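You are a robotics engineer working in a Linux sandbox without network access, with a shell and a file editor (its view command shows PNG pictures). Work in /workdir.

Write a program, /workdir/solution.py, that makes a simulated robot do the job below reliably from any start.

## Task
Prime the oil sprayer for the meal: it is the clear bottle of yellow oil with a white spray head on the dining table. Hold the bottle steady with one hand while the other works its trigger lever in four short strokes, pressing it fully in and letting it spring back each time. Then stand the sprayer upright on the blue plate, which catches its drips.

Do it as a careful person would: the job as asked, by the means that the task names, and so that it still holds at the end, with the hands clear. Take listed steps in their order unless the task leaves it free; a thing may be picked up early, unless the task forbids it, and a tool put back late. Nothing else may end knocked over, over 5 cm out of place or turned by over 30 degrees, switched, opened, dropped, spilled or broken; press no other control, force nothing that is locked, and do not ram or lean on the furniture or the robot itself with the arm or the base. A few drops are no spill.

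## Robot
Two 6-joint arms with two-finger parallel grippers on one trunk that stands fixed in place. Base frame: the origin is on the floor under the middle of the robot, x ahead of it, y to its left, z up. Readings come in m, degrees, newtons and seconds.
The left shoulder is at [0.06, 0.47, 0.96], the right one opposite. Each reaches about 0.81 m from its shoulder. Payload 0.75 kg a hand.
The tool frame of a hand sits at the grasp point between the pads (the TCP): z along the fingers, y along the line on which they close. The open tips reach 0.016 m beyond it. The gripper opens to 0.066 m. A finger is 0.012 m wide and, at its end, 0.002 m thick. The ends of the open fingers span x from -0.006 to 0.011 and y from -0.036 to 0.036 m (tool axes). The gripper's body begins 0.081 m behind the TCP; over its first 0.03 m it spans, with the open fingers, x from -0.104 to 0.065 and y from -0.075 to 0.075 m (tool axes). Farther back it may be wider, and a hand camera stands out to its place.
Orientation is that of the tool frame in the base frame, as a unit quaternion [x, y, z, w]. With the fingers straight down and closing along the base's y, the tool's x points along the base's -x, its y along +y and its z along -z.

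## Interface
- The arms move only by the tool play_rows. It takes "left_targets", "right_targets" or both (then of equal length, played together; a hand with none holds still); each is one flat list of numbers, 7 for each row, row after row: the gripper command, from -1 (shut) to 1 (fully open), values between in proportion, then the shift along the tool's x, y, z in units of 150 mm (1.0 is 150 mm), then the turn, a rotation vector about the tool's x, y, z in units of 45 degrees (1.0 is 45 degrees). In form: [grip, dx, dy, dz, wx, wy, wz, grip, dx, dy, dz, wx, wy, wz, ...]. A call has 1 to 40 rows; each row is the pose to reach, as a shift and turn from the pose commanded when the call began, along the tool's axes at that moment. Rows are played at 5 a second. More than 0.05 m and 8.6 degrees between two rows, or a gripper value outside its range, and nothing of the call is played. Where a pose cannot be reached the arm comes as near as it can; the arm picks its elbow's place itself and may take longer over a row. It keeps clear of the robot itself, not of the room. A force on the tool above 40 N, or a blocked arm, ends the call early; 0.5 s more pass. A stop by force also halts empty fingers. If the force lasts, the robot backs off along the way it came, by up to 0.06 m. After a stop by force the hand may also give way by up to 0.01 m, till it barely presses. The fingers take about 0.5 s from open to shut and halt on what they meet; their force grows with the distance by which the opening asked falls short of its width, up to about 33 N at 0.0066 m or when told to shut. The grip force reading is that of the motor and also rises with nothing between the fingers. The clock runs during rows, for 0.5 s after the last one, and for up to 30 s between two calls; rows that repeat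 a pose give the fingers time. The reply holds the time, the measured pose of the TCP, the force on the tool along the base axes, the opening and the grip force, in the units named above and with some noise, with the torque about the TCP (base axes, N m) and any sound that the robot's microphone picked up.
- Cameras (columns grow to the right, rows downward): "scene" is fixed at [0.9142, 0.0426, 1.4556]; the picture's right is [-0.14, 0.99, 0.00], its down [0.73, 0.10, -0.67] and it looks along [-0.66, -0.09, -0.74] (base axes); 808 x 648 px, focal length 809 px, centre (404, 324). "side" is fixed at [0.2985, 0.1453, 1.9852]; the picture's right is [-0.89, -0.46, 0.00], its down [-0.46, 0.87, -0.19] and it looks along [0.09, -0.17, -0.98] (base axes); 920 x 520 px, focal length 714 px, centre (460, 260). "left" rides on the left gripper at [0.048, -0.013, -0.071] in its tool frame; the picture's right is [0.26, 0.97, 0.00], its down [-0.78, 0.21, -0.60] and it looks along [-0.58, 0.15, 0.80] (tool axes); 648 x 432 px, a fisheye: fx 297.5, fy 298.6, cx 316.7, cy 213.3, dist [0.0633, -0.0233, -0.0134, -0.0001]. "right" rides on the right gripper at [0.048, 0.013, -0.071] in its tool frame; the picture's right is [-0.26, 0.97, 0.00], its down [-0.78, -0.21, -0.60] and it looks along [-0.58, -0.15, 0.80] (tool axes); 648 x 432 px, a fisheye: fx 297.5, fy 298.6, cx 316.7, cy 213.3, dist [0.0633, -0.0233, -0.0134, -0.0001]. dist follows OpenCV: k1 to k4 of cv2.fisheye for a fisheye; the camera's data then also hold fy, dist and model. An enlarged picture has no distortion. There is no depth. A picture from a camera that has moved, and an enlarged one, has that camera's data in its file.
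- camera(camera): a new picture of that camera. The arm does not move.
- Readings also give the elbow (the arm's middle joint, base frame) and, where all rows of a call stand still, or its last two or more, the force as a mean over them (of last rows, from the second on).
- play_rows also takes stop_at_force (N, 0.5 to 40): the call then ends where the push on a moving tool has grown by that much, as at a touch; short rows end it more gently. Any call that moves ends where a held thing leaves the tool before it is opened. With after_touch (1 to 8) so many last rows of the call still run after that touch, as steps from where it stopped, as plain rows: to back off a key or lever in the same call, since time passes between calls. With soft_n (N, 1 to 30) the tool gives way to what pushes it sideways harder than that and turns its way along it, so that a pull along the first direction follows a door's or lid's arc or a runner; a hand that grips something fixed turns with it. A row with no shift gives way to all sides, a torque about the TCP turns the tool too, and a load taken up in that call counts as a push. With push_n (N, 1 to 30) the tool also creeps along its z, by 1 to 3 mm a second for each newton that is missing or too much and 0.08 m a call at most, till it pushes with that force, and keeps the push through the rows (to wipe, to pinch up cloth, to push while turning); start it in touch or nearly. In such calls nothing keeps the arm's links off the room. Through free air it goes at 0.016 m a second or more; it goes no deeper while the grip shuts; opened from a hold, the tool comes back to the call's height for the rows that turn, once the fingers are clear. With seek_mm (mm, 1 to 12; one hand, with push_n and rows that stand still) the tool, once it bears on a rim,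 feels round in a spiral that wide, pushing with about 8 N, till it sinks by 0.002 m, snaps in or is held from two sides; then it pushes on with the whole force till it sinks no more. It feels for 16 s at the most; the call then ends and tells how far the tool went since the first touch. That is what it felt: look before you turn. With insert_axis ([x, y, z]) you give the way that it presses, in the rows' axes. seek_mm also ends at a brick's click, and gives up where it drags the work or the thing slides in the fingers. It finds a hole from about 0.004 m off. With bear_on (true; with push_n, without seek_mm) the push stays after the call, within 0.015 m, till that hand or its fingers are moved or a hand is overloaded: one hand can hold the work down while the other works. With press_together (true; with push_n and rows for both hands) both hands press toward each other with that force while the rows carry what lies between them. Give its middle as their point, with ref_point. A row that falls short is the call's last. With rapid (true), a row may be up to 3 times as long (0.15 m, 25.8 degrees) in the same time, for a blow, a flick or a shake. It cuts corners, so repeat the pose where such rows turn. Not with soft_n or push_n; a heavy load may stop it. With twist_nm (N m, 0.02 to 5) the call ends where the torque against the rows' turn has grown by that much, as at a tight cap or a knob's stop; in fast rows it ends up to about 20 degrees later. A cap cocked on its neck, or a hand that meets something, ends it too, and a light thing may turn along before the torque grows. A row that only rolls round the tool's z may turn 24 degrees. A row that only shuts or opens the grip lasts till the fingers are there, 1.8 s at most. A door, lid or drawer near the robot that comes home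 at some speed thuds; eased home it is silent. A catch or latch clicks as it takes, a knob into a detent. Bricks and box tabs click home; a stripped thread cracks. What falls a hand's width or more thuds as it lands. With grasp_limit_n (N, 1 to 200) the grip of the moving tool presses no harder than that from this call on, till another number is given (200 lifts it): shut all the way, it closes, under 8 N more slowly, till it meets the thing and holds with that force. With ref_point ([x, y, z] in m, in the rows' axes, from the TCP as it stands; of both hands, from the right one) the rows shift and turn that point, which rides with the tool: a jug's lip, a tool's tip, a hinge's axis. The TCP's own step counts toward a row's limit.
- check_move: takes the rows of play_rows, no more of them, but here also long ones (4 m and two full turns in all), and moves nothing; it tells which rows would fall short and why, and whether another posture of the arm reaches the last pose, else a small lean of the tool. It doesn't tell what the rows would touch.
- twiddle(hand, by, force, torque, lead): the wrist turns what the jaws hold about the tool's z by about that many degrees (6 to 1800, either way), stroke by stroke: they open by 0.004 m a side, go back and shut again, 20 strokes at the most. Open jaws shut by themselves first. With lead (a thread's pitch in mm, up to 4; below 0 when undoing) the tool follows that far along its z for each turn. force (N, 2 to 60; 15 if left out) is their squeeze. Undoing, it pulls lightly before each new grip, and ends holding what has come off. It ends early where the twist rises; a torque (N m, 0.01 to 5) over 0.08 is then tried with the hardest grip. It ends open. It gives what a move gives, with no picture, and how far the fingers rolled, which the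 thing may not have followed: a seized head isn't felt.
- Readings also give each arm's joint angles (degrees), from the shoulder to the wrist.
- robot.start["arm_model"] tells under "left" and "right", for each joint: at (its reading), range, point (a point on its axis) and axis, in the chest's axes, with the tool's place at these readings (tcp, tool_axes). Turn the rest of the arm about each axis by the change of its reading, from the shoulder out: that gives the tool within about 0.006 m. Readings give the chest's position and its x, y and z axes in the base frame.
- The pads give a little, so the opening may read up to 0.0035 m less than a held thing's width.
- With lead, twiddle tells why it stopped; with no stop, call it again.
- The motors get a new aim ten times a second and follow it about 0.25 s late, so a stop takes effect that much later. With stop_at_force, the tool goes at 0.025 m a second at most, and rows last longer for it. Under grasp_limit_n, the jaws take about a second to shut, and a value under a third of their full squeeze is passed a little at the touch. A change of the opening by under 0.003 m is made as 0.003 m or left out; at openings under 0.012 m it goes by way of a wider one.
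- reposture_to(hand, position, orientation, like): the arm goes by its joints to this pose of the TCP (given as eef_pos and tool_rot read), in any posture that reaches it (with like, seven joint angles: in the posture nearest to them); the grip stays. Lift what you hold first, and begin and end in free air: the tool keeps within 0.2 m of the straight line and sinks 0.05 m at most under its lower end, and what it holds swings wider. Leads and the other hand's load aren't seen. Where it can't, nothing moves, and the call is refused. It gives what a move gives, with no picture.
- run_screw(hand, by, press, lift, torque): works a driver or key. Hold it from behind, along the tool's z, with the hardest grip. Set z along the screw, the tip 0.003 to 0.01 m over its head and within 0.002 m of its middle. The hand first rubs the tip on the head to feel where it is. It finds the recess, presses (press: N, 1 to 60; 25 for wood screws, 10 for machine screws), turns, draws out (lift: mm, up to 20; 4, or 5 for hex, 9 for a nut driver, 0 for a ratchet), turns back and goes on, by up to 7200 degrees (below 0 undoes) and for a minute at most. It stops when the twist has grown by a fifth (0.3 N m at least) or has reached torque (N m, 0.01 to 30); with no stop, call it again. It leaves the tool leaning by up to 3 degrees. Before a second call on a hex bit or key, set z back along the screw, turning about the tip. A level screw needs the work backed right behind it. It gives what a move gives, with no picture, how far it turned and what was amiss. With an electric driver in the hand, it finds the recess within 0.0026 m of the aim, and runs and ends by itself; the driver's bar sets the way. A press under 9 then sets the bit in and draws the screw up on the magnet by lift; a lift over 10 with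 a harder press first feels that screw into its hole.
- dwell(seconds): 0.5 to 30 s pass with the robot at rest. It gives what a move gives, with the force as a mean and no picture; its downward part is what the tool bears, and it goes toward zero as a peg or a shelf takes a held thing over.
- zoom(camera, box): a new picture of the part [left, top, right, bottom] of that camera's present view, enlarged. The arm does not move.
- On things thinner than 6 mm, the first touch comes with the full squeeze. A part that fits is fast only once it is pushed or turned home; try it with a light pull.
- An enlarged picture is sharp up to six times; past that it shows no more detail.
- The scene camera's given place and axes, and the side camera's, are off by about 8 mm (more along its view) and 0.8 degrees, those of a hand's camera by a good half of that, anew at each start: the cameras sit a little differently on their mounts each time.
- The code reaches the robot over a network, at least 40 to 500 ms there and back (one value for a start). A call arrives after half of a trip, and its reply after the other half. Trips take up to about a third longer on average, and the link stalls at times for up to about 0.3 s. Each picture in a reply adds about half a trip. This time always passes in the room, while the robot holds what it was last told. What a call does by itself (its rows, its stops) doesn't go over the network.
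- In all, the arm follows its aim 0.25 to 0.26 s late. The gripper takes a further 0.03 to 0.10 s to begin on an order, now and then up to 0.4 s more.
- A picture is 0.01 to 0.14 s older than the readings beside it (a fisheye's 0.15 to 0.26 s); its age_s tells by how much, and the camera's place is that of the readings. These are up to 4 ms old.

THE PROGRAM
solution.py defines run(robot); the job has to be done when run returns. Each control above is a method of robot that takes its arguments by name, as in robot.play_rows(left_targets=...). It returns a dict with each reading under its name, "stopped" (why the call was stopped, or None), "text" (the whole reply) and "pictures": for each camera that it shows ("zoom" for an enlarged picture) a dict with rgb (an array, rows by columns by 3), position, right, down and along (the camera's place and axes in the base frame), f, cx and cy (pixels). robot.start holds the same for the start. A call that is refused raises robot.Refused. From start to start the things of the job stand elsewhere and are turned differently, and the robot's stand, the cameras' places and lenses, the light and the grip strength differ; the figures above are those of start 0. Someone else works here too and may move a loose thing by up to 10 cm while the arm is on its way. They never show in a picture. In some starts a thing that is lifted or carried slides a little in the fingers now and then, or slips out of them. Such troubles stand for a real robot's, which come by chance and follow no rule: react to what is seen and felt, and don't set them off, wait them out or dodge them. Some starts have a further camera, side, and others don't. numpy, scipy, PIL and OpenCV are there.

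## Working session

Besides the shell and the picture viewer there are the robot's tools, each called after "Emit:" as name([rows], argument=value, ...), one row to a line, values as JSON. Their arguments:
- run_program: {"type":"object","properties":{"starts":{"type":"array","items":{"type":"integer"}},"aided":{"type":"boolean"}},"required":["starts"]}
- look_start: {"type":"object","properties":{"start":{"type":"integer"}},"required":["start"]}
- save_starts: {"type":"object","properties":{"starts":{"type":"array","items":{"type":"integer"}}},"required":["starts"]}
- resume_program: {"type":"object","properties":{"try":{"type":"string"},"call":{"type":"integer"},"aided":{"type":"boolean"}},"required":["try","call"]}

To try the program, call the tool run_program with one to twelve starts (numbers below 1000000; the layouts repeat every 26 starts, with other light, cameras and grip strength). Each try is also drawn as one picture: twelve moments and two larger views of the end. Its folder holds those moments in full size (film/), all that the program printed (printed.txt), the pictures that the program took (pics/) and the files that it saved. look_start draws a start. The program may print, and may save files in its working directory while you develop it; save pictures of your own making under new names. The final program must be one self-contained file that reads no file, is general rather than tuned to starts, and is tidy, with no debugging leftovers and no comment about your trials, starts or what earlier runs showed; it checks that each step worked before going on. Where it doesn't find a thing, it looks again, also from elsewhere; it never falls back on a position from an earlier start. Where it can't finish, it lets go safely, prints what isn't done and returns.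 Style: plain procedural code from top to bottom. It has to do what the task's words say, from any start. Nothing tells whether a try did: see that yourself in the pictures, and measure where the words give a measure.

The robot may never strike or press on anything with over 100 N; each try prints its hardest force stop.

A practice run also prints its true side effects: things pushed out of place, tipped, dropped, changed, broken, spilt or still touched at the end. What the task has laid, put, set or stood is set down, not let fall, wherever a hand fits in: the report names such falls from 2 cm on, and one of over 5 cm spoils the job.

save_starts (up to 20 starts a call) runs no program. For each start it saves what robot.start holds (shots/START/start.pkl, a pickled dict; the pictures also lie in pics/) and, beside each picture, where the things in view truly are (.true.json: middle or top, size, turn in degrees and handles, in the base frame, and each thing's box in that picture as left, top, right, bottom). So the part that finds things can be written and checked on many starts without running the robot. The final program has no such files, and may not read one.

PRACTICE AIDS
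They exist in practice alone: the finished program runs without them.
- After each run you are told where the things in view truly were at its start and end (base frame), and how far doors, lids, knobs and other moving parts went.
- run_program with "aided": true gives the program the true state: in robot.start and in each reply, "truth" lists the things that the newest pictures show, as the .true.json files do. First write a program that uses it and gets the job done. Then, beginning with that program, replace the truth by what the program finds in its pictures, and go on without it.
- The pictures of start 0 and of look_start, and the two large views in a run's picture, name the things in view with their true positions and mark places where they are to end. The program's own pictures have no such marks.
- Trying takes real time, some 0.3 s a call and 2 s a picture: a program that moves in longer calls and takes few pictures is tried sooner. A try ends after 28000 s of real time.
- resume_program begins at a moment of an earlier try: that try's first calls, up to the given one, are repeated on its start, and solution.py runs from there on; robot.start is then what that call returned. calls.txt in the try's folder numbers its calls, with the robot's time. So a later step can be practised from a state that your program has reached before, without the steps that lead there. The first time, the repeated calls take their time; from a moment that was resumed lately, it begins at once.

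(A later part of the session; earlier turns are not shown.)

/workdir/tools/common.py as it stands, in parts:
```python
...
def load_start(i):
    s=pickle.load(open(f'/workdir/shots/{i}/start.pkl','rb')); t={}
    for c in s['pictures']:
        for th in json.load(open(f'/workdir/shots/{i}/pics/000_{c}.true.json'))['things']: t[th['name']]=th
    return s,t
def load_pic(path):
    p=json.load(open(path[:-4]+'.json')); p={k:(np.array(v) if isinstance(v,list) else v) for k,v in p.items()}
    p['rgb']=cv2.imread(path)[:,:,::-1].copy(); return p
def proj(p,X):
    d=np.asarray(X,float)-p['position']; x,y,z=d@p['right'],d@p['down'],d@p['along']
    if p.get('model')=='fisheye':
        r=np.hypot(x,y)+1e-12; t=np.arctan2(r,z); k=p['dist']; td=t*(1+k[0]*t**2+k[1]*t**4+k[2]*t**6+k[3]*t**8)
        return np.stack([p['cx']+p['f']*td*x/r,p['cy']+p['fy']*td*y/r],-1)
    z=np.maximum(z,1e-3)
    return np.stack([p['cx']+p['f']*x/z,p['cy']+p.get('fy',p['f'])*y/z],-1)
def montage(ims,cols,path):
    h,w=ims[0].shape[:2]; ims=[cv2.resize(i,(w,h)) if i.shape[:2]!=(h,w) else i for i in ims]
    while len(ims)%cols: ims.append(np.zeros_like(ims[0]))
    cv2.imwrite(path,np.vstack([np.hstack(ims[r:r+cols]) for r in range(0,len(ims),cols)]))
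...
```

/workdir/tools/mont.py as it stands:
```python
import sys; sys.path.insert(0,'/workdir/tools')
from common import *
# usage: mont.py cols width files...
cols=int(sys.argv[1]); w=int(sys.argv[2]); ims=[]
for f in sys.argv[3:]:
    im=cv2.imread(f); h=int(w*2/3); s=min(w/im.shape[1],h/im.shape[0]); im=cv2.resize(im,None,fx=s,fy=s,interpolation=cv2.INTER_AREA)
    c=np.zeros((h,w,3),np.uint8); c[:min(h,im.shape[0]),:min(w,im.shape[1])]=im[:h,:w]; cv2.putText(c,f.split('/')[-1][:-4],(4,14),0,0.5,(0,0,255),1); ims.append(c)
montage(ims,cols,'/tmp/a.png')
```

View /tmp/a.png

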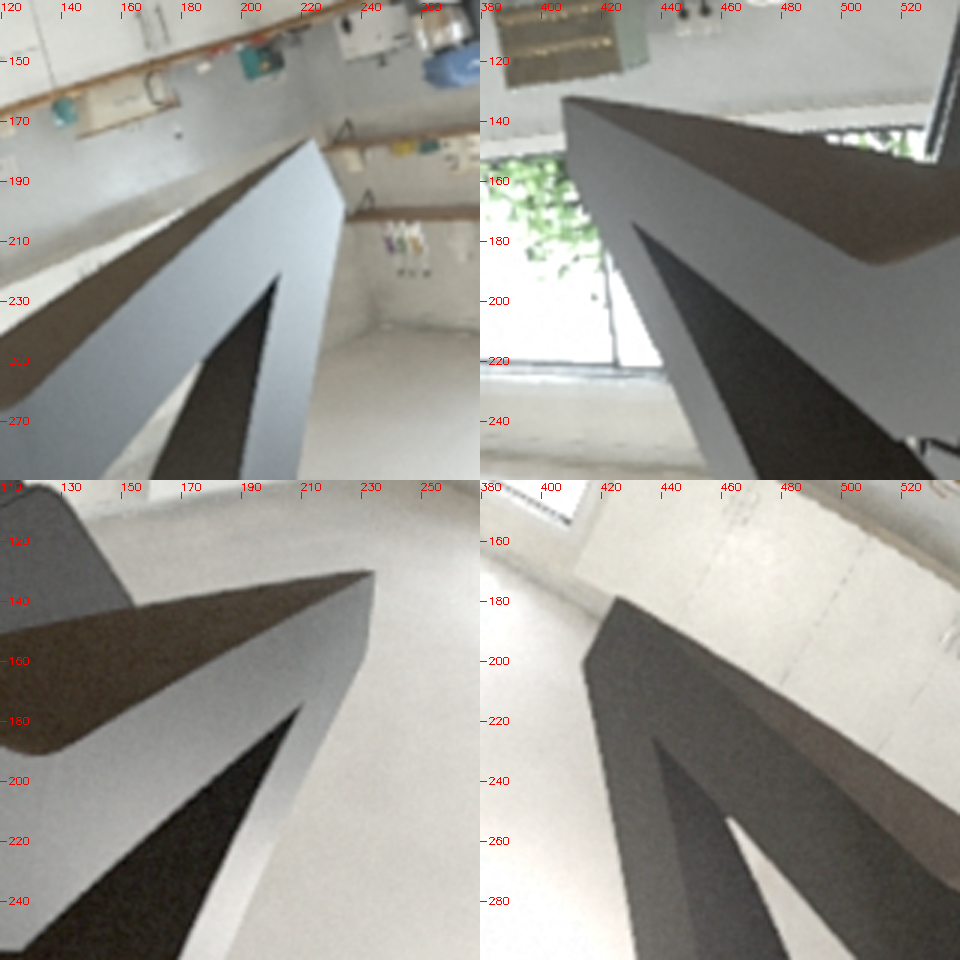

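```bash
cd /workdir
cat > /tmp/fing.py <<'EOF'
import sys; sys.path.insert(0,'/workdir/tools')
from common import *
from scipy.spatial.transform import Rotation as Rot
from scipy.optimize import least_squares
def mount(h):
    P=[];A=[]
    for i in range(26):
        s,_=load_start(i); p=s['pictures'][h]; R=Rot.from_quat(s[h+'_tool_rot']).as_matrix()
        P.append(R.T@(p['position']-s[h+'_eef_pos'])); A.append(np.array([p['right'],p['down'],p['along']])@R)
    return np.mean(P,0),Rot.from_matrix(np.array(A)).mean().as_matrix()
M={h:mount(h) for h in('left','right')}; print(M)
base=load_start(0)[0]['pictures']['left']
def cam(h,d):
    A=M[h][1]@Rot.from_rotvec(d[3:]).as_matrix().T
    return dict(base,position=M[h][0]+d[:3],right=A[0],down=A[1],along=A[2])
def outline(m,n=14):
    xa,xb,zt,xc,xd,td,y0=m; segs=[]
    for s in(-1,1):
        A=np.array([xa,s*y0,zt]);B=np.array([xb,s*y0,zt]);C=np.array([xc,s*y0,-0.04]);D=np.array([xd,s*(y0+td),-0.022]); B2=B+[0,s*0.0005,0]
        segs+=[(A,B,4),(A,C,n),(B2,D,n)]
    P=[];T=[]
    for a,b,k in segs:
        for t in (np.arange(k)+0.7)/(k+0.4): P.append(a+(b-a)*t);T.append((b-a)/np.linalg.norm(b-a))
    return np.array(P),np.array(T),segs
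clicks={'right':[[(234.5,198),(224,176),(218,288),(120,240)],[(409,158),(407,132),(455,258),(528,154)]],'left':[[(231,160),(234.5,130),(186,258),(110,150)],[(413,201),(425,178),(431,298),(538,252)]]}
def res(x):
    m=x[:7]; r=[(m[2]-0.016)/0.001,(m[6]-0.033)/0.0001]; _,_,segs=outline(m)
    for k,h in enumerate(clicks):
        d=x[7+6*k:13+6*k]; c=cam(h,d); r+=list(d[:3]/0.003)+list(d[3:]/0.006)
        for f in range(2):
            A,B,far,top=np.array(clicks[h][f],float); sg=segs[3*f:3*f+3]
            r+=list(proj(c,sg[0][0])-A)+list(proj(c,sg[0][1])-B)
            for q,s in((far,sg[1]),(top,sg[2])):
                uv=proj(c,s[0]+np.linspace(0,1.5,600)[:,None]*(s[1]-s[0])); i=min(np.argmin(np.linalg.norm(uv-q,axis=1)),598); t=uv[i+1]-uv[i]; t/=np.linalg.norm(t); e=q-uv[i]; r.append(t[0]*e[1]-t[1]*e[0])
    return np.array(r)
x=least_squares(res,np.r_[-0.006,0.006,0.016,-0.02,0.015,0.012,0.033,np.zeros(12)],x_scale=0.001,diff_step=1e-4).x
print(np.round(x,4),np.round(res(x),1)); m=x[:7]
# edge based bundle
pics=[(h,load_start(i)[0]['pictures'][h]) for i in range(26) for h in('left','right')]
labs=[cv2.GaussianBlur(cv2.cvtColor(p['rgb'].astype(np.float32)/255,cv2.COLOR_RGB2Lab),(0,0),1.0) for h,p in pics]
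def geo(c,m):
    P,T,_=outline(m); uv=proj(c,P); t=proj(c,P+1e-4*T)-uv; t/=np.linalg.norm(t,axis=1)[:,None]; return uv,np.stack([t[:,1],-t[:,0]],1)
def prof(lab,uv,n,L):
    k=np.arange(-L-1,L+2); q=(uv[:,None]+k[None,:,None]*n[:,None]).astype(np.float32); v=cv2.remap(lab,q[...,0],q[...,1],cv2.INTER_LINEAR,borderMode=cv2.BORDER_REPLICATE)
    return np.linalg.norm(v[:,2:]-v[:,:-2],axis=2)
D=[]
g=np.arange(-0.008,0.0081,0.001); G=np.stack(np.meshgrid(g,g,g),-1).reshape(-1,3)
for (h,p),lab in zip(pics,labs):
    c=cam(h,np.zeros(6)); uv,n=geo(c,m); pr=prof(lab,uv,n,50); pr=cv2.GaussianBlur(pr/(pr+6),(9,1),1.5); P,_,_=outline(m)
    off=np.einsum('knj,nj->kn',proj(c,P[None]-G[:,None])-uv,n); sc=pr[np.arange(len(P)),np.clip(np.round(off).astype(int)+50,0,100)].mean(1)
    D.append(np.r_[G[np.argmax(sc)],0,0,0])
D=np.array(D)
for it in range(6):
    tg=[]
    for (h,p),lab,d in zip(pics,labs,D):
        uv,n=geo(cam(h,d),m); pr=prof(lab,uv,n,6); w=pr*np.exp(-0.5*(np.arange(-6,7)/(4 if it<3 else 2.5))**2); k=np.clip(w.argmax(1),1,11); i=np.arange(len(k))
        a,b,c_=pr[i,k-1],pr[i,k],pr[i,k+1]; sub=np.clip(0.5*(a-c_)/np.minimum(a-2*b+c_,-1e-6),-.5,.5); tg.append((uv+(k-6+sub)[:,None]*n,n,b/(b+6)))
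    def r2(x):
        m=x[:7]; r=[[(m[6]-0.033)/0.00001]]; P,_,_=outline(m)
        for j,(h,p) in enumerate(pics):
            d=x[7+6*j:13+6*j]; e=((proj(cam(h,d),P)-tg[j][0])*tg[j][1]).sum(1)*tg[j][2]; r+=[e/np.sqrt(1+np.abs(e)),d[:3]/0.003,d[3:]/0.006]
        return np.concatenate(r)
    x=np.r_[m,D.ravel()]; n=len(r2(x)); S=np.zeros((n,len(x)),bool); S[:,:7]=1; k=(n-1)//len(pics)
    for j in range(len(pics)): S[1+j*k:1+(j+1)*k,7+6*j:13+6*j]=1
    x=least_squares(r2,x,x_scale=0.001,jac_sparsity=S,max_nfev=15).x; m=x[:7]; D=x[7:].reshape(-1,6); print(np.round(m,4),np.std(r2(x)))
print('mean',np.round(D[0::2].mean(0),4),np.round(D[1::2].mean(0),4),'std',np.round(D.std(0),4),'max',np.round(np.abs(D).max(0),4))
print(np.round(np.abs(r2(x)[1:].reshape(len(pics),-1)[:,:-6]).mean(1),2))
np.save('/tmp/D.npy',D)
EOF
time python3 /tmp/fing.py
```

```text
{'left': (array([ 0.04809046, -0.01268263, -0.07049533]), array([[ 2.56024244e-01,  9.66670358e-01, -7.10977801e-05],
       [-7.75869106e-01,  2.05446344e-01, -5.96505599e-01],
       [-5.76609674e-01,  1.52775057e-01,  8.02608912e-01]])), 'right': (array([ 0.04811427,  0.01279181, -0.07094321]), array([[-2.56257875e-01,  9.66608291e-01,  5.60678157e-04],
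       [-7.75847583e-01, -2.05339195e-01, -5.96570484e-01],
       [-5.76534847e-01, -1.53310885e-01,  8.02560492e-01]]))}
[-0.0019  0.0083  0.0166 -0.0115  0.0174  0.0137  0.033   0.0013 -0.0007
 -0.0045 -0.0048  0.0003 -0.0031 -0.0013 -0.0021 -0.0007  0.0144 -0.0014
 -0.0027] [ 0.6 -0.2  0.4 -0.2 -1.5 -0.8  0.1 -0.5  0.3  0.3 -0.2 -0.5 -0.5  0.8
  1.3  0.2  0.4 -0.6 -1.5  0.7 -0.4 -0.7 -0.2  2.4 -0.2 -0.4 -1.  -2.
 -0.8 -0.1  1.3  0.5 -1.   1.  -0.9  0.6  1.2  0.6]
[-0.0015  0.0086  0.0185 -0.0121  0.019   0.0108  0.033 ] 0.5119706322701717
[-0.0015  0.0086  0.0179 -0.012   0.019   0.0101  0.033 ] 0.5325396630897737
[-0.0015  0.0086  0.0179 -0.012   0.0191  0.0098  0.033 ] 0.5288677879539965
[-0.0015  0.0086  0.0178 -0.012   0.019   0.0099  0.033 ] 0.5076342698470945
[-0.0015  0.0086  0.0178 -0.012   0.019   0.0099  0.033 ] 0.5074868289061121
[-0.0015  0.0086  0.0178 -0.012   0.019   0.0099  0.033 ] 0.5072495522155142
mean [ 0.0002  0.0014 -0.0003  0.0108  0.0005 -0.0006] [-0.0002 -0.0018  0.0003 -0.0123 -0.0005  0.0012] std [0.003  0.0029 0.0038 0.0121 0.0032 0.0035] max [0.0085 0.0066 0.01   0.0205 0.0068 0.0096]
[0.38 0.3  0.27 0.27 0.32 0.26 0.27 0.27 0.2  0.3  0.25 0.36 0.27 0.39
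 0.22 0.33 0.21 0.31 0.3  0.25 0.27 0.4  0.24 0.3  0.26 0.3  0.18 0.24
 0.32 0.37 0.32 0.37 0.24 0.28 0.28 0.32 0.2  0.23 0.23 0.31 0.33 0.33
 0.23 0.31 0.4  0.39 0.2  0.27 0.42 0.26 0.21 0.34]
real	0m5.896s
user	0m5.268s
sys	0m0.772s
```

```bash
cd /workdir; python3 - <<'EOF'
s=open('/tmp/fing.py').read()
s=s.replace("xa,xb,zt,xc,xd,td,y0=m; segs=[]","xa,xb,zt,xc,xd,td,y0=m[:7]; yc,tb=m[7:9] if len(m)>7 else (0,0.0005); segs=[]").replace("C=np.array([xc,s*y0,-0.04])","C=np.array([xc,s*(y0+yc),-0.04])").replace("B+[0,s*0.0005,0]","B+[0,s*tb,0]")
a,b=s.split("# edge based bundle")
b=b.replace("x[:7]","x[:9]").replace("x[7+6*j:13+6*j]","x[9+6*j:15+6*j]").replace("S[:,:7]","S[:,:9]").replace("7+6*j:13+6*j]=1","9+6*j:15+6*j]=1").replace("x[7:]","x[9:]")
open('/tmp/fing2.py','w').write(a+"m=np.r_[m,0,0.0005]\n"+b.replace("max_nfev=15","max_nfev=40"))
EOF
python3 /tmp/fing2.py | tail -12
```

```text
 -0.8 -0.1  1.3  0.5 -1.   1.  -0.9  0.6  1.2  0.6]
[-0.0017  0.0079  0.0179 -0.0203  0.0164  0.0187  0.033   0.0045  0.0026] 0.34685280768403925
[-0.0018  0.0079  0.0179 -0.0222  0.0162  0.0191  0.033   0.0055  0.0026] 0.32216318239002617
[-0.0018  0.0079  0.0178 -0.0223  0.0162  0.0191  0.033   0.0056  0.0027] 0.3114787905645086
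[-0.0018  0.0079  0.0178 -0.0223  0.0162  0.0191  0.033   0.0056  0.0027] 0.2940124129418991
[-0.0018  0.0079  0.0178 -0.0223  0.0162  0.0191  0.033   0.0056  0.0027] 0.29437128194672507
[-0.0018  0.0079  0.0178 -0.0223  0.0162  0.0191  0.033   0.0056  0.0027] 0.2939132635121996
mean [ 0.0003 -0.     -0.0002 -0.0016  0.     -0.0001] [-0.0003 -0.0005  0.0002 -0.0018 -0.      0.0004] std [0.0033 0.0026 0.0039 0.003  0.0019 0.0034] max [0.0096 0.0072 0.0097 0.0087 0.0056 0.011 ]
[0.08 0.09 0.1  0.12 0.13 0.09 0.09 0.15 0.12 0.09 0.15 0.11 0.12 0.11
 0.12 0.09 0.11 0.13 0.13 0.12 0.08 0.14 0.1  0.09 0.11 0.15 0.15 0.09
 0.11 0.1  0.11 0.09 0.11 0.09 0.08 0.09 0.12 0.09 0.1  0.1  0.14 0.16
 0.1  0.1  0.13 0.12 0.09 0.09 0.11 0.1  0.12 0.07]
```

```bash
cd /workdir; mkdir -p src; cat > src/10_vision.py <<'EOF'
# ---------------------------------------------------------------- geometry

def unit(v):
    return v / np.linalg.norm(v, axis=-1, keepdims=True)


def turn(axis, degrees):
    return Rotation.from_euler(axis, degrees, degrees=True).as_matrix()


def spin(vector):
    return Rotation.from_rotvec(vector).as_matrix()


def wrap(degrees):
    return (degrees + 180) % 360 - 180


def heading(degrees):
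    return np.array([np.cos(np.radians(degrees)), np.sin(np.radians(degrees)), 0.0])


def azimuth(v):
    return np.degrees(np.arctan2(v[1], v[0]))


def grid(*axes):
    return np.stack(np.meshgrid(*axes, indexing="ij"), -1).reshape(-1, len(axes))


def span(half, step):
    count = round(half / step)
    return np.arange(-count, count + 1) * step


def cylinder(radius, low, high, rounding):
    """Points on an upright cylinder with rounded rims."""
    rings = []
    for a in np.radians([0, 22, 45, 68, 90]):
        r, rise = radius - rounding * (1 - np.cos(a)), rounding * (1 - np.sin(a))
        rings += [(r, low + rise), (r, high - rise)]
    return np.array([r * heading(a) + z * UP for r, z in rings for a in range(0, 360, 10)])


def sprayer_part(name, pressed=0.0):
    """Points on a convex part, in the sprayer's frame: z up from its foot, x along the nozzle."""
    if name == "trigger":
        return PIVOT + ROD @ turn("y", pressed - TRIGGER_SLANT).T
    return PARTS[name]


PARTS = {"oil": cylinder(0.027, 0.004, 0.095, 0.003),
         "head": cylinder(HEAD_RADIUS, 0.170, 0.240, 0.007),
         "nozzle": grid([0.020, 0.0375], [-0.0085, 0.0085], [0.2225, 0.2395])}
ROD = cylinder(TRIGGER_RADIUS, -TRIGGER_LENGTH, 0.0, 0.0)[:72]


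# ---------------------------------------------------------------- pictures

def make_view(picture):
    """A picture's camera model together with the colour maps that the fits work on."""
    rgb = cv2.GaussianBlur(picture["rgb"].astype(np.float32) / 255, (0, 0), 0.9)
    red, green, blue = cv2.split(rgb)
    return {"eye": np.array(picture["position"], float),
            "axes": np.array([picture["right"], picture["down"], picture["along"]], float),
            "focal": np.array([picture["f"], picture.get("fy", picture["f"])]),
            "centre": np.array([picture["cx"], picture["cy"]]),
            "dist": picture["dist"] if picture.get("model") == "fisheye" else None,
            "size": np.array(rgb.shape[1::-1]),
            "rgb": rgb,
            "lab": cv2.cvtColor(rgb, cv2.COLOR_RGB2Lab),
            "yellow": (np.minimum(red, green) - blue) / (np.maximum(red, green) + 0.04),
            "screens": []}


def project(view, points):
    local = (points - view["eye"]) @ view["axes"].T
    if view["dist"] is None:
        flat = local[..., :2] / np.maximum(local[..., 2:], 1e-3)
    else:
        radius = np.linalg.norm(local[..., :2], axis=-1, keepdims=True) + 1e-12
        angle = np.minimum(np.arctan2(radius, local[..., 2:]), 1.3)
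        bent = angle * np.polyval([*view["dist"][::-1], 1], angle ** 2)
        flat = local[..., :2] / radius * bent
    return view["centre"] + view["focal"] * flat


def read(image, pixels):
    """Bilinear samples of an image at an array of pixels."""
    at = [pixels[..., 1], pixels[..., 0]]
    if image.ndim == 2:
        return map_coordinates(image, at, order=1, mode="nearest")
    return np.stack([read(image[..., c], pixels) for c in range(3)], -1)


def in_sight(view, points, border=3):
    """Which points lie inside the picture and not behind the hand's own fingers."""
    pixels = project(view, points)
    seen = ((pixels > border) & (pixels < view["size"] - 1 - border)).all(-1)
    if view["dist"] is not None:
        seen &= np.linalg.norm(pixels - view["centre"], axis=-1) < 305
    rays = unit(points - view["eye"])
    for normals in view["screens"]:
        seen &= (rays @ normals.T > 0.012).any(-1)
    return seen


def edge_profiles(view, points, outward, reach, cue):
    """Edge strength (0 to 1) at each whole pixel along the outward normals of outline points."""
    pixels = project(view, points)
    normals = unit(project(view, points + 1e-4 * outward) - pixels)
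    line = pixels[:, None] + np.arange(-reach - 1, reach + 2)[:, None] * normals[:, None]
    sideways = normals[:, None, ::-1] * [1.5, -1.5]
    values = sum(read(view[cue], line + k * sideways) for k in (-1, 0, 1)) / 3
    drop = values[:, :-2] - values[:, 2:]
    if cue == "yellow":
        strength = np.maximum(drop, 0) / 0.10 * np.clip((values[:, :-2] - 0.25) / 0.2, 0, 1)
    else:
        strength = np.linalg.norm(drop, axis=-1) / 4.0
    return pixels, normals, strength ** 2 / (1 + strength ** 2), strength


def match_scores(view, points, outward, cue, moved, blur):
    """Summed edge strength for several displaced copies (first axis of moved) of an outline."""
    pixels = project(view, points)
    normals = unit(project(view, points + 1e-4 * outward) - pixels)
    offsets = np.round(((project(view, moved) - pixels) * normals).sum(-1)).astype(int)
    reach = min(np.abs(offsets).max(), 200) + 3
    edges = gaussian_filter1d(edge_profiles(view, points, outward, reach, cue)[2], blur, axis=1)
    found = edges[np.arange(len(points)), np.clip(offsets + reach, 0, 2 * reach)]
    return (found * in_sight(view, moved)).sum(-1)


def snap(view, outlines, place, values, mean, spread, widths):
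    """Adjust values so that the placed outlines lie on the picture's edges.

    outlines(values) lists (name, cue, points, outward) and place(name, points, values) carries
    them into the view's frame; mean and spread hold the values where the picture says little.
    """
    values, spread = np.array(values, float), np.array(spread, float)
    for width in widths:
        targets = []
        for name, cue, points, outward in outlines(values):
            here = place(name, points, values)
            reach = int(2 * width) + 2
            pixels, normals, edges, raw = edge_profiles(
                view, here, place(name, points + outward, values) - here, reach, cue)
            near = np.exp(-0.5 * (np.arange(-reach, reach + 1) / width) ** 2)
            peaks = np.zeros_like(edges)
            peaks[:, 1:-1] = (raw[:, 1:-1] >= raw[:, 2:]) & (raw[:, 1:-1] > raw[:, :-2])
            best = np.clip((peaks * edges * near).argmax(1), 1, 2 * reach - 1)
            rows = np.arange(len(best))
            before, top, after = raw[rows, best - 1], raw[rows, best], raw[rows, best + 1]
            fine = np.clip((after - before) / np.maximum(2 * (2 * top - before - after), 1e-6), -.5, .5)
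            targets.append((name, points, pixels + (best - reach + fine)[:, None] * normals, normals,
                            (peaks * edges)[rows, best] * in_sight(view, here)))
        if not targets:
            return values, {}

        def misses(v):
            return [((project(view, place(name, points, v)) - goal) * normals).sum(-1)
                    for name, points, goal, normals, _ in targets]

        strength = np.concatenate([target[4] for target in targets])
        miss = np.concatenate(misses(values))
        slope = np.stack([(np.concatenate(misses(values + 1e-3 * step)) - miss) * 1e3
                          for step in np.diag(spread)], 1)
        change = np.zeros(len(values))
        for softness in (width, width / 2, width / 3):
            weight = strength / (1 + ((miss + slope @ change) / softness) ** 2) / 4
            change = np.linalg.solve(slope.T @ (slope * weight[:, None]) + np.eye(len(values)),
                                     (mean - values) / spread - slope.T @ (weight * miss))
        values = values + change * spread
    return values, {target[0]: float(np.mean(target[4] * (np.abs(miss) < 1.5)))
                    for target, miss in zip(targets, misses(values))}


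# ---------------------------------------------------------------- the hand cameras

def finger_edges(opening, eye):
    """For each finger, the three edges that outline it to the hand camera, with outward normals."""
    fingers = []
    for side in (-1, 1):
        corners = (FINGER + [0, opening / 2, 0]) * [1, side, 1]
        edges = []
        for a, b in ((corners[0], corners[1]), (corners[1], corners[2]), (corners[3], corners[4])):
            normal = unit(np.cross(a - eye, b - eye))
            edges.append((a, b, normal * np.sign(normal @ (eye - corners.mean(0)))))
        fingers.append(edges)
    return fingers


def calibrate_mount(view, tcp, tool, opening):
    """Where a hand camera truly sits in its tool frame, from the outline of the open fingers."""
    eye, axes = (view["eye"] - tcp) @ tool, view["axes"] @ tool
    view = dict(view, eye=eye, axes=axes)
    edges = sum(finger_edges(opening, eye), [])
    along = [np.linspace(0.1, 0.9, 4 + int(300 * np.linalg.norm(b - a))) for a, b, _ in edges]
    points = np.array([a + t * (b - a) for (a, b, _), ts in zip(edges, along) for t in ts])
    outward = np.array([normal for (_, _, normal), ts in zip(edges, along) for _ in ts])
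    shifts = grid(*[span(0.012, 0.0012)] * 3)
    scores = match_scores(view, points, outward, "lab", points + shifts[:, None], 1.5)
    values, quality = snap(view, lambda v: [("fingers", "lab", points, outward)],
                           lambda _, p, v: eye + (p - eye) @ spin(v[3:]).T + v[:3],
                           [*shifts[scores.argmax()], 0, 0, 0], np.zeros(6),
                           [0.004] * 3 + [0.006] * 3, [4, 3, 2, 2])
    twist = spin(values[3:])
    return {"eye": eye - values[:3] @ twist, "axes": axes @ twist, "quality": quality["fingers"]}


def mounted(view, mount, tcp, tool, opening):
    """A hand camera's view, placed by its calibrated mount in the frame of that arm's readings."""
    screens = [np.array([tool @ normal for _, _, normal in edges])
               for edges in finger_edges(opening, mount["eye"])]
    return dict(view, eye=tcp + tool @ mount["eye"], axes=mount["axes"] @ tool.T, screens=screens)


# ---------------------------------------------------------------- finding the sprayer

def outline(cloud, eye, count):
    """Evenly spaced points on the outline of a convex cloud seen from eye, with outward normals."""
    rays = cloud - eye
    forward = unit(rays.mean(0))
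    across = np.linalg.svd(forward[None])[2][1:]
    flat = rays @ across.T / (rays @ forward)[:, None]
    hull = cv2.convexHull(flat.astype(np.float32) * 1000, returnPoints=False).ravel()
    hull = np.append(hull, hull[0])
    arc = np.append(0, np.cumsum(np.linalg.norm(np.diff(flat[hull], axis=0), axis=1)))
    at = (np.arange(count) + 0.5) / count * arc[-1]
    points = np.stack([np.interp(at, arc, cloud[hull, k]) for k in range(3)], 1)
    normals = unit(np.cross(np.diff(cloud[hull], axis=0)[np.searchsorted(arc, at) - 1], points - eye))
    return points, normals * np.sign(normals @ -forward)[:, None]


def part_outline(name, eye, pressed=0.0):
    """The outline of a part that the head leaves visible, all in the sprayer's frame."""
    count = {"oil": 90, "head": 70, "nozzle": 20, "trigger": 44}[name]
    points, outward = outline(sprayer_part(name, pressed), eye, count)
    if name == "head":
        return points, outward
    path = points[:, None] + unit(eye - points)[:, None] * np.arange(0, 0.2, 0.004)[:, None]
    covered = (np.hypot(path[..., 0], path[..., 1]) < HEAD_RADIUS + 0.001) \
        & (path[..., 2] > 0.135) & (path[..., 2] < 0.239)
    free = ~covered.any(1)
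    return points[free], outward[free]


def placed_outline(view, pose, name):
    points, outward = part_outline(name, (view["eye"] - pose["foot"]) @ pose["axes"], pose["pressed"])
    return pose["foot"] + points @ pose["axes"].T, outward @ pose["axes"].T


def upright(foot, nozzle=0.0):
    return {"foot": np.array(foot, float), "axes": turn("z", nozzle), "pressed": 0.0}


def refine_sprayer(view, pose, names, spread, widths):
    """Snap the named parts to the picture. spread: position (m), lean, nozzle, trigger (degrees)."""
    middle = 0.09 * UP

    def posed(v):
        axes = pose["axes"] @ spin([v[3], v[4], 0]) @ turn("z", v[5])
        return dict(pose, foot=pose["foot"] + (pose["axes"] - axes) @ middle + v[:3], axes=axes,
                    pressed=pose["pressed"] + v[6])

    def outlines(v):
        now = posed(v)
        found = []
        for name in names:
            points, outward = part_outline(name, (view["eye"] - now["foot"]) @ now["axes"], now["pressed"])
            seen = in_sight(view, now["foot"] + points @ now["axes"].T)
            points, outward = points[seen], outward[seen]
            if name == "trigger":
                back = turn("y", now["pressed"])
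                points, outward = PIVOT + (points - PIVOT) @ back, outward @ back
            if len(points) > 3:
                found.append((name, "yellow" if name == "oil" else "lab", points, outward))
        return found

    def place(name, points, v):
        now = posed(v)
        if name == "trigger":
            points = PIVOT + (points - PIVOT) @ turn("y", now["pressed"]).T
        return now["foot"] + points @ now["axes"].T

    position, lean, nozzle, trigger = spread
    values, quality = snap(view, outlines, place, np.zeros(7), np.zeros(7),
                           [position] * 3 + [np.radians(lean)] * 2 + [nozzle, trigger], widths)
    return dict(posed(values), quality=quality)


def align_oil(view, pose, reach):
    """Shift a pose, by up to reach, to where the oil's outline meets yellow edges."""
    forward = unit(pose["foot"] + 0.07 * pose["axes"][:, 2] - view["eye"])
    across = unit(np.cross(pose["axes"][:, 2], forward))
    frame = np.array([across, np.cross(forward, across), forward])
    for half, steps in ((reach, 16), (reach / 4, 8)):
        points, outward = placed_outline(view, pose, "oil")
        shifts = grid(span(half, half / steps), span(half, half / steps), span(half, 2 * half / steps)) @ frame
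        rim, core = points[::3] + 0.007 * outward[::3], points[::3] - 0.005 * outward[::3]
        contrast = 0
        for ring, sign in ((core, 1), (rim, -1)):
            moved = ring + shifts[:, None]
            oily = np.clip((read(view["yellow"], project(view, moved)) - 0.45) / 0.15, -1, 1)
            contrast = contrast + (np.where(sign > 0, oily, -0.5 - 0.5 * oily) * in_sight(view, moved)).sum(1)
        pose = dict(pose, foot=pose["foot"] + shifts[(contrast - 0.5 * np.linalg.norm(shifts, axis=1) / half).argmax()])
    return pose


def align_head(view, pose):
    """Lean a pose about the oil so that the head's outline, too, lies on edges."""
    middle = pose["foot"] + 0.07 * pose["axes"][:, 2]
    leans = Rotation.from_rotvec(np.radians(grid(span(7, 0.7), span(7, 0.7), [0])) @ pose["axes"].T).as_matrix()
    scores = 0
    for name, cue in (("oil", "yellow"), ("head", "lab")):
        points, outward = placed_outline(view, pose, name)
        if len(points):
            moved = middle + (points - middle) @ leans.transpose(0, 2, 1)
            scores = scores + match_scores(view, points, outward, cue, moved, 1.5)
    lean = leans[np.argmax(scores)]
    return dict(pose, foot=middle + lean @ (pose["foot"] - middle), axes=lean @ pose["axes"])


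def fit_sprayer(view, pose, reach):
    """The bottle's axis in one picture, starting from a pose that may be off by up to reach."""
    pose = align_oil(view, pose, reach)
    pose = refine_sprayer(view, pose, ["oil"], (0.01, 3, 1, 1), [6, 4, 3])
    pose = align_head(view, pose)
    return refine_sprayer(view, pose, ["oil", "head"], (0.01, 4, 1, 1), [4, 3, 2, 2])


def nozzle_scores(view, pose):
    """How well the picture supports each of NOZZLE_ANGLES as the nozzle's azimuth."""
    face = pose["foot"] + np.linspace(0.18, 0.23, 8)[:, None] * pose["axes"][:, 2]
    white = np.median(read(view["lab"], project(view, face)), axis=0)
    blur = max(1.0, 0.001 * view["focal"][0] / np.linalg.norm(face[0] - view["eye"]))
    reach = int(3 * blur)
    near = np.exp(-0.5 * (np.arange(-reach, reach + 1) / (1.5 * blur)) ** 2)
    scores = np.zeros(len(NOZZLE_ANGLES))
    for k, angle in enumerate(NOZZLE_ANGLES):
        turned = dict(pose, axes=pose["axes"] @ turn("z", angle - azimuth(pose["axes"][:, 0])))
        for name in ("nozzle", "trigger"):
            points, outward = placed_outline(view, turned, name)
            seen = in_sight(view, points)
            points, outward = points[seen], outward[seen]
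            if len(points):
                edges = (edge_profiles(view, points, outward, reach, "lab")[2] * near).max(1)
                colour = read(view["lab"], project(view, points - 0.003 * outward)) - white
                alike = np.exp(-0.5 * ((colour / [25, 8, 10]) ** 2).sum(1))
                scores[k] += (edges * alike - 0.3).sum()
    return scores


def search_sprayer(view):
    """The spot on the table that looks most like yellow oil under a white head, and its score."""
    feet = grid(np.arange(0.2, 0.9, 0.006), np.arange(-0.5, 0.5, 0.006), [TABLE])
    across = unit(np.cross(UP, feet - view["eye"]))
    oil = np.clip((view["yellow"] - 0.42) / 0.2, 0, 1)
    lab = view["lab"]
    tint = np.hypot(lab[..., 1], lab[..., 2]) / (lab[..., 0] + 1)
    white = np.clip((lab[..., 0] - 35) / 25, 0, 1) * np.clip((0.42 - tint) / 0.15, 0, 1)

    def share(image, sideways, heights):
        spots = grid(sideways, heights)
        points = feet[:, None] + spots[:, :1] * across[:, None] + spots[:, 1:] * UP
        seen = in_sight(view, points)
        return (read(image, project(view, points)) * seen).sum(1) / np.maximum(seen.sum(1), len(spots) / 2)

    body = share(oil, [-0.02, 0, 0.02], [0.01, 0.04, 0.07, 0.09])
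    beside = share(oil, [-0.035, 0.035], [0.02, 0.05, 0.08]) + 0.5 * share(oil, [-0.015, 0.015], [0.135, 0.15])
    head = share(white, [-0.015, 0, 0.015], [0.18, 0.205, 0.23])
    around = share(white, [-0.032, 0.032], [0.19, 0.22]) + share(white, [-0.01, 0.01], [0.275])
    scores = (body - 0.8 * beside) * (0.3 + 0.7 * head - 0.1 * around)
    return feet[scores.argmax()], scores.max()
EOF
cat > src/00_head.py <<'EOF'
import cv2
import numpy as np
from scipy.ndimage import gaussian_filter1d, map_coordinates
from scipy.spatial.transform import Rotation

UP = np.array([0.0, 0.0, 1.0])
TABLE = 0.75
HEAD_RADIUS = 0.0235
PIVOT = np.array([0.031, 0.0, 0.22])
TRIGGER_RADIUS = 0.005
TRIGGER_LENGTH = 0.0575
TRIGGER_SLANT = 20.0
NOZZLE_ANGLES = np.arange(-180, 180, 4)
FINGER = np.array([[-0.0223, 0.0056, -0.04], [-0.0018, 0.0, 0.0178], [0.0079, 0.0, 0.0178],
                   [0.0079, 0.0027, 0.0178], [0.0162, 0.0191, -0.022]])


EOF
cat >> tools/common.py <<'EOF'
def load_src(*names):
    import types
    m=types.ModuleType('sol'); files=sorted(glob.glob('/workdir/src/*.py'))
    src=''.join(open(f).read() for f in files if not names or any(n in f for n in names)); open('/tmp/_sol.py','w').write(src); exec(compile(src,'/tmp/_sol.py','exec'),m.__dict__); return m
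def draw(S,view,pose,names=('oil','head','nozzle','trigger'),s=1,im=None):
    if im is None: im=cv2.resize((view['rgb'][:,:,::-1]*255).astype(np.uint8),None,fx=s,fy=s,interpolation=cv2.INTER_CUBIC)
    for n in names:
        P,_=S.placed_outline(view,pose,n)
        if len(P):
            for uv,ok in zip(S.project(view,P),S.in_sight(view,P)): cv2.circle(im,tuple(np.round(((uv+0.5)*s-0.5)*8).astype(int).tolist()),8,(0,0,255) if ok else (255,0,0),-1,cv2.LINE_AA,3)
    return im
def true_foot(t):
    o=t['oil sprayer']; a=np.radians(o['yaw']); return np.array([o['centre'][0]+0.004*np.cos(a),o['centre'][1]+0.004*np.sin(a),o['foot_top_z'][0]]),(o['yaw']+360)%360-180
EOF
cat > /tmp/t1.py <<'EOF'
import sys,time; sys.path.insert(0,'/workdir/tools')
from common import *
from scipy.spatial.transform import Rotation as Rot
S=load_src('00_','10_'); D=np.load('/tmp/D.npy'); ims=[]
for i in range(26):
    s,t=load_start(i); o=[]
    for k,h in enumerate(('left','right')):
        v=S.make_view(s['pictures'][h]); R=Rot.from_quat(s[h+'_tool_rot']).as_matrix(); m=S.calibrate_mount(v,np.array(s[h+'_eef_pos']),R,0.066)
        o.append((np.round((m['eye']-[0.0481,0.0127*(2*k-1),-0.0707]-D[2*i+k,:3])*1e3,1),round(m['quality'],2)))
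    t0=time.time(); v=S.make_view(s['pictures']['scene']); f,sc=S.search_sprayer(v); t1=time.time(); F,az=true_foot(t)
    p=S.fit_sprayer(v,S.upright(f),0.02); t2=time.time(); ns=S.nozzle_scores(v,p); a=S.NOZZLE_ANGLES[ns.argmax()]; t3=time.time()
    print(i,o,'search',np.round((f-F)*1e3)[:2],round(sc,2),'fit',np.round((p['foot']-F)*1e3),{k:round(x,2) for k,x in p['quality'].items()},'noz',S.wrap(a-az),round(ns.max(),1),'t %.2f %.2f %.2f'%(t1-t0,t2-t1,t3-t2))
EOF
python3 /tmp/t1.py
```

```text
0 [(array([0. , 0. , 0.3]), 0.96), (array([ 0. ,  0.2, -0.1]), 0.97)] search [10. 15.] 0.95 fit [16. 12.  3.] {'oil': 0.63, 'head': 0.69} noz 3.0 24.5 t 0.14 0.18 0.07
1 [(array([0.1, 0. , 0.3]), 0.93), (array([ 0.2, -0. , -0.1]), 0.97)] search [-1.  2.] 0.99 fit [14. 12.  6.] {'oil': 0.76, 'head': 0.57} noz 1.0 16.8 t 0.14 0.20 0.07
2 [(array([0. , 0.1, 0.3]), 0.94), (array([-0.1,  0.1, -0.2]), 0.95)] search [29. -2.] 0.97 fit [24. -3.  1.] {'oil': 0.73, 'head': 0.75} noz 1.0 12.7 t 0.13 0.21 0.07
3 [(array([ 0.1, -0. ,  0.3]), 0.97), (array([ 0. ,  0.2, -0.1]), 0.93)] search [ 9. -8.] 0.93 fit [4. 3. 1.] {'oil': 0.68, 'head': 0.85} noz -9.0 8.8 t 0.13 0.20 0.07
4 [(array([0. , 0.1, 0.3]), 0.96), (array([ 0.1,  0.1, -0.2]), 0.91)] search [16. -2.] 0.71 fit [ 23.  22. -18.] {'oil': 0.77, 'head': 0.44} noz -10.0 3.8 t 0.13 0.22 0.07
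5 [(array([0. , 0.2, 0.3]), 0.92), (array([-0.1,  0.2, -0.2]), 0.91)] search [15. 12.] 0.95 fit [13.  9.  5.] {'oil': 0.71, 'head': 0.62} noz -4.0 22.6 t 0.14 0.20 0.07
6 [(array([-0. ,  0. ,  0.3]), 0.96), (array([ 0. ,  0.2, -0.1]), 0.95)] search [-9. 11.] 0.92 fit [-8. 14. 19.] {'oil': 0.65, 'head': 0.66} noz 1.0 27.6 t 0.14 0.22 0.07
7 [(array([-0.1,  0.1,  0.2]), 0.96), (array([-0. ,  0.2, -0.2]), 0.87)] search [-8. 24.] 0.97 fit [ 2. 16.  2.] {'oil': 0.71, 'head': 0.9} noz -2.0 17.7 t 0.13 0.22 0.07
8 [(array([0. , 0.2, 0.2]), 0.92), (array([-0. ,  0.2, -0.2]), 0.94)] search [ 1. -8.] 1.0 fit [-0.  0.  1.] {'oil': 0.73, 'head': 0.59} noz -1.0 22.4 t 0.14 0.22 0.07
9 [(array([ 0.1, -0. ,  0.3]), 0.95), (array([-0. ,  0.1, -0.2]), 0.89)] search [-8.  0.] 1.0 fit [-2. -7.  2.] {'oil': 0.72, 'head': 0.81} noz 0.0 18.5 t 0.12 0.23 0.07
10 [(array([-0.1,  0. ,  0.2]), 0.96), (array([-0. ,  0.1, -0.1]), 0.93)] search [-6.  5.] 0.39 fit [-11.  12. -14.] {'oil': 0.24, 'head': 0.83} noz 2.0 19.9 t 0.13 0.17 0.07
11 [(array([0. , 0.1, 0.3]), 0.98), (array([ 0. ,  0.1, -0.2]), 0.97)] search [-14.  19.] 0.94 fit [-13.  19.   9.] {'oil': 0.74, 'head': 0.62} noz -3.0 23.7 t 0.14 0.22 0.07
12 [(array([ 0. , -0.1,  0.3]), 0.96), (array([ 0.1,  0.3, -0.1]), 0.95)] search [  5. -12.] 0.93 fit [ 4. -9.  6.] {'oil': 0.61, 'head': 0.83} noz 3.0 27.9 t 0.12 0.21 0.07
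13 [(array([0. , 0. , 0.3]), 0.96), (array([ 0.1,  0.1, -0.1]), 0.93)] search [26.  7.] 0.96 fit [14. 30. 20.] {'oil': 0.66, 'head': 0.73} noz 2.0 5.0 t 0.14 0.23 0.08
14 [(array([0. , 0.1, 0.2]), 0.96), (array([-0.1,  0.2, -0.3]), 0.94)] search [3. 9.] 0.66 fit [ -2.  15. -13.] {'oil': 0.34, 'head': 0.82} noz 2.0 16.7 t 0.14 0.17 0.08
15 [(array([ 0.1, -0.1,  0.5]), 0.96), (array([ 0.1,  0.2, -0.1]), 0.94)] search [ 8. 21.] 0.98 fit [ 8. 19.  8.] {'oil': 0.7, 'head': 0.68} noz -5.0 32.5 t 0.14 0.23 0.08
16 [(array([0. , 0.3, 0.2]), 0.98), (array([-0. ,  0.1, -0.2]), 0.98)] search [-7. -8.] 0.85 fit [ -8. -10.  14.] {'oil': 0.73, 'head': 0.57} noz 3.0 8.3 t 0.15 0.22 0.08
17 [(array([-0. , -0.1,  0.2]), 0.96), (array([ 0.2,  0.1, -0.1]), 0.92)] search [17. 24.] 0.71 fit [ 21.  31. -16.] {'oil': 0.64, 'head': 0.52} noz 3.0 19.6 t 0.13 0.21 0.07
18 [(array([-0. ,  0.1,  0.2]), 0.94), (array([ 0.1, -0. , -0.2]), 0.87)] search [-28.  11.] 0.97 fit [-21.   5.   2.] {'oil': 0.73, 'head': 0.78} noz -2.0 27.7 t 0.13 0.22 0.08
19 [(array([-0. ,  0.2,  0.2]), 0.97), (array([ 0. ,  0. , -0.2]), 0.96)] search [-0.  2.] 0.92 fit [-4.  0. 10.] {'oil': 0.71, 'head': 0.64} noz 1.0 28.7 t 0.14 0.20 0.07
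20 [(array([-0.2,  0. ,  0.2]), 0.96), (array([ 0.1, -0. , -0.2]), 0.97)] search [-4. 19.] 0.95 fit [-6. 17. 10.] {'oil': 0.77, 'head': 0.74} noz -1.0 25.2 t 0.13 0.21 0.07
21 [(array([0. , 0.1, 0.3]), 0.97), (array([ 0.1, -0. , -0.2]), 0.97)] search [ 1. -4.] 0.49 fit [-6.  8. -0.] {'oil': 0.25, 'head': 0.72} noz 0.0 6.4 t 0.14 0.17 0.08
22 [(array([ 0. , -0. ,  0.3]), 0.94), (array([ 0.1,  0.3, -0. ]), 0.82)] search [ 13. -20.] 0.89 fit [  4. -17.  -7.] {'oil': 0.62, 'head': 0.81} noz 3.0 28.5 t 0.13 0.18 0.07
23 [(array([ 0.2, -0. ,  0.4]), 0.98), (array([-0. , -0.1, -0.3]), 0.93)] search [-9. 12.] 0.99 fit [-5. 19.  9.] {'oil': 0.76, 'head': 0.72} noz 1.0 25.2 t 0.14 0.22 0.07
24 [(array([-0.1, -0.1,  0.3]), 0.95), (array([ 0.1,  0.1, -0.2]), 0.88)] search [-1. -5.] 0.97 fit [ 2.  8. 24.] {'oil': 0.68, 'head': 0.77} noz -1.0 9.2 t 0.14 0.17 0.07
25 [(array([0.2, 0.1, 0.4]), 0.93), (array([ 0.2,  0.1, -0.1]), 0.9)] search [-0.  8.] 0.7 fit [  6.  25. -22.] {'oil': 0.82, 'head': 0.64} noz -4.0 17.3 t 0.13 0.20 0.07
```

```bash
cd /workdir; cat > /tmp/t2.py <<'EOF'
import sys,time; sys.path.insert(0,'/workdir/tools')
from common import *
from scipy.spatial.transform import Rotation as Rot
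S=load_src('00_','10_'); s,t=load_start(0); M={};M0={}
for h in('left','right'):
    v=S.make_view(s['pictures'][h]); R=Rot.from_quat(s[h+'_tool_rot']).as_matrix(); M[h]=S.calibrate_mount(v,np.array(s[h+'_eef_pos']),R,0.066); M0[h]=((v['eye']-s[h+'_eef_pos'])@R,v['axes']@R)
F,az=true_foot(t); ims=[]
for f in ['006_right','012_right','017_left','000_right']:
    h=f[4:]; v=S.make_view(load_pic(f'/workdir/runs/004_start0/pics/{f}.png')); R=v['axes'].T@M0[h][1]; tcp=v['eye']-R@M0[h][0]
    v=S.mounted(v,M[h],tcp,R,0.066); p=S.upright(F,az)
    if f!='017_left': p=S.fit_sprayer(v,p,0.04)
    else: p=S.refine_sprayer(v,S.upright(F+[0.005,0.003,0],az),['head'],(0.02,2,1,1),[10,8,6,4,3,2])
    ns=S.nozzle_scores(v,p); a=S.NOZZLE_ANGLES[ns.argmax()]; p['axes']=p['axes']@S.turn('z',a-S.azimuth(p['axes'][:,0]))
    p=S.refine_sprayer(v,p,['oil','head','nozzle','trigger'],(0.005,2,5,3),[4,3,2,2])
    print(f,np.round((p['foot']+0.115*p['axes'][:,2]-F-[0,0,0.115])*1e3,1),np.round(np.degrees(p['axes'][:2,2]),1),a,round(ns.max(),1),round(S.azimuth(p['axes'][:,0]),1),round(p['pressed'],1),p['quality'])
    im=draw(S,v,p,s=2); ims.append(im[:,280:900])
montage(ims,2,'/tmp/a.png'); im=cv2.imread('/tmp/a.png'); cv2.imwrite('/tmp/a.png',im[:1400])
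rgb=load_start(10)[0]['pictures']['scene']['rgb']; print(rgb[510:520,460:470].mean((0,1)),rgb[500:520,560:580].mean((0,1)),rgb[420:440,460:480].mean((0,1)))
EOF
python3 /tmp/t2.py
```

```text
006_right [ 18.6 -17.8  -6.2] [-0.9 -1. ] 160 6.5 159.5 -1.7 {'oil': 0.30852189660072327, 'head': 0.3976295590400696, 'nozzle': 0.44827255606651306, 'trigger': 0.35366392135620117}
012_right [ 22.4 -11.6  -9.5] [-0.2  0.2] 0 1.7 5.9 0.9 {'oil': 0.19701220095157623, 'head': 0.4199495017528534, 'trigger': 0.5511664748191833}
017_left [3.7 5.7 1.4] [-0.2 -1.4] 152 6.2 153.5 -0.5 {'head': 0.4497438371181488, 'nozzle': 0.2138867825269699, 'trigger': 0.3774970769882202}
000_right [ -9.2   9.1 -39.5] [-3.  -3.4] 124 4.4 124.3 0.2 {'oil': 0.4841528534889221, 'head': 0.45579448342323303, 'nozzle': 0.2936480939388275, 'trigger': 0.5165227651596069}
[196.27 126.89  14.37] [194.2375 121.2225  79.795 ] [242.6375 207.38   179.46  ]
```

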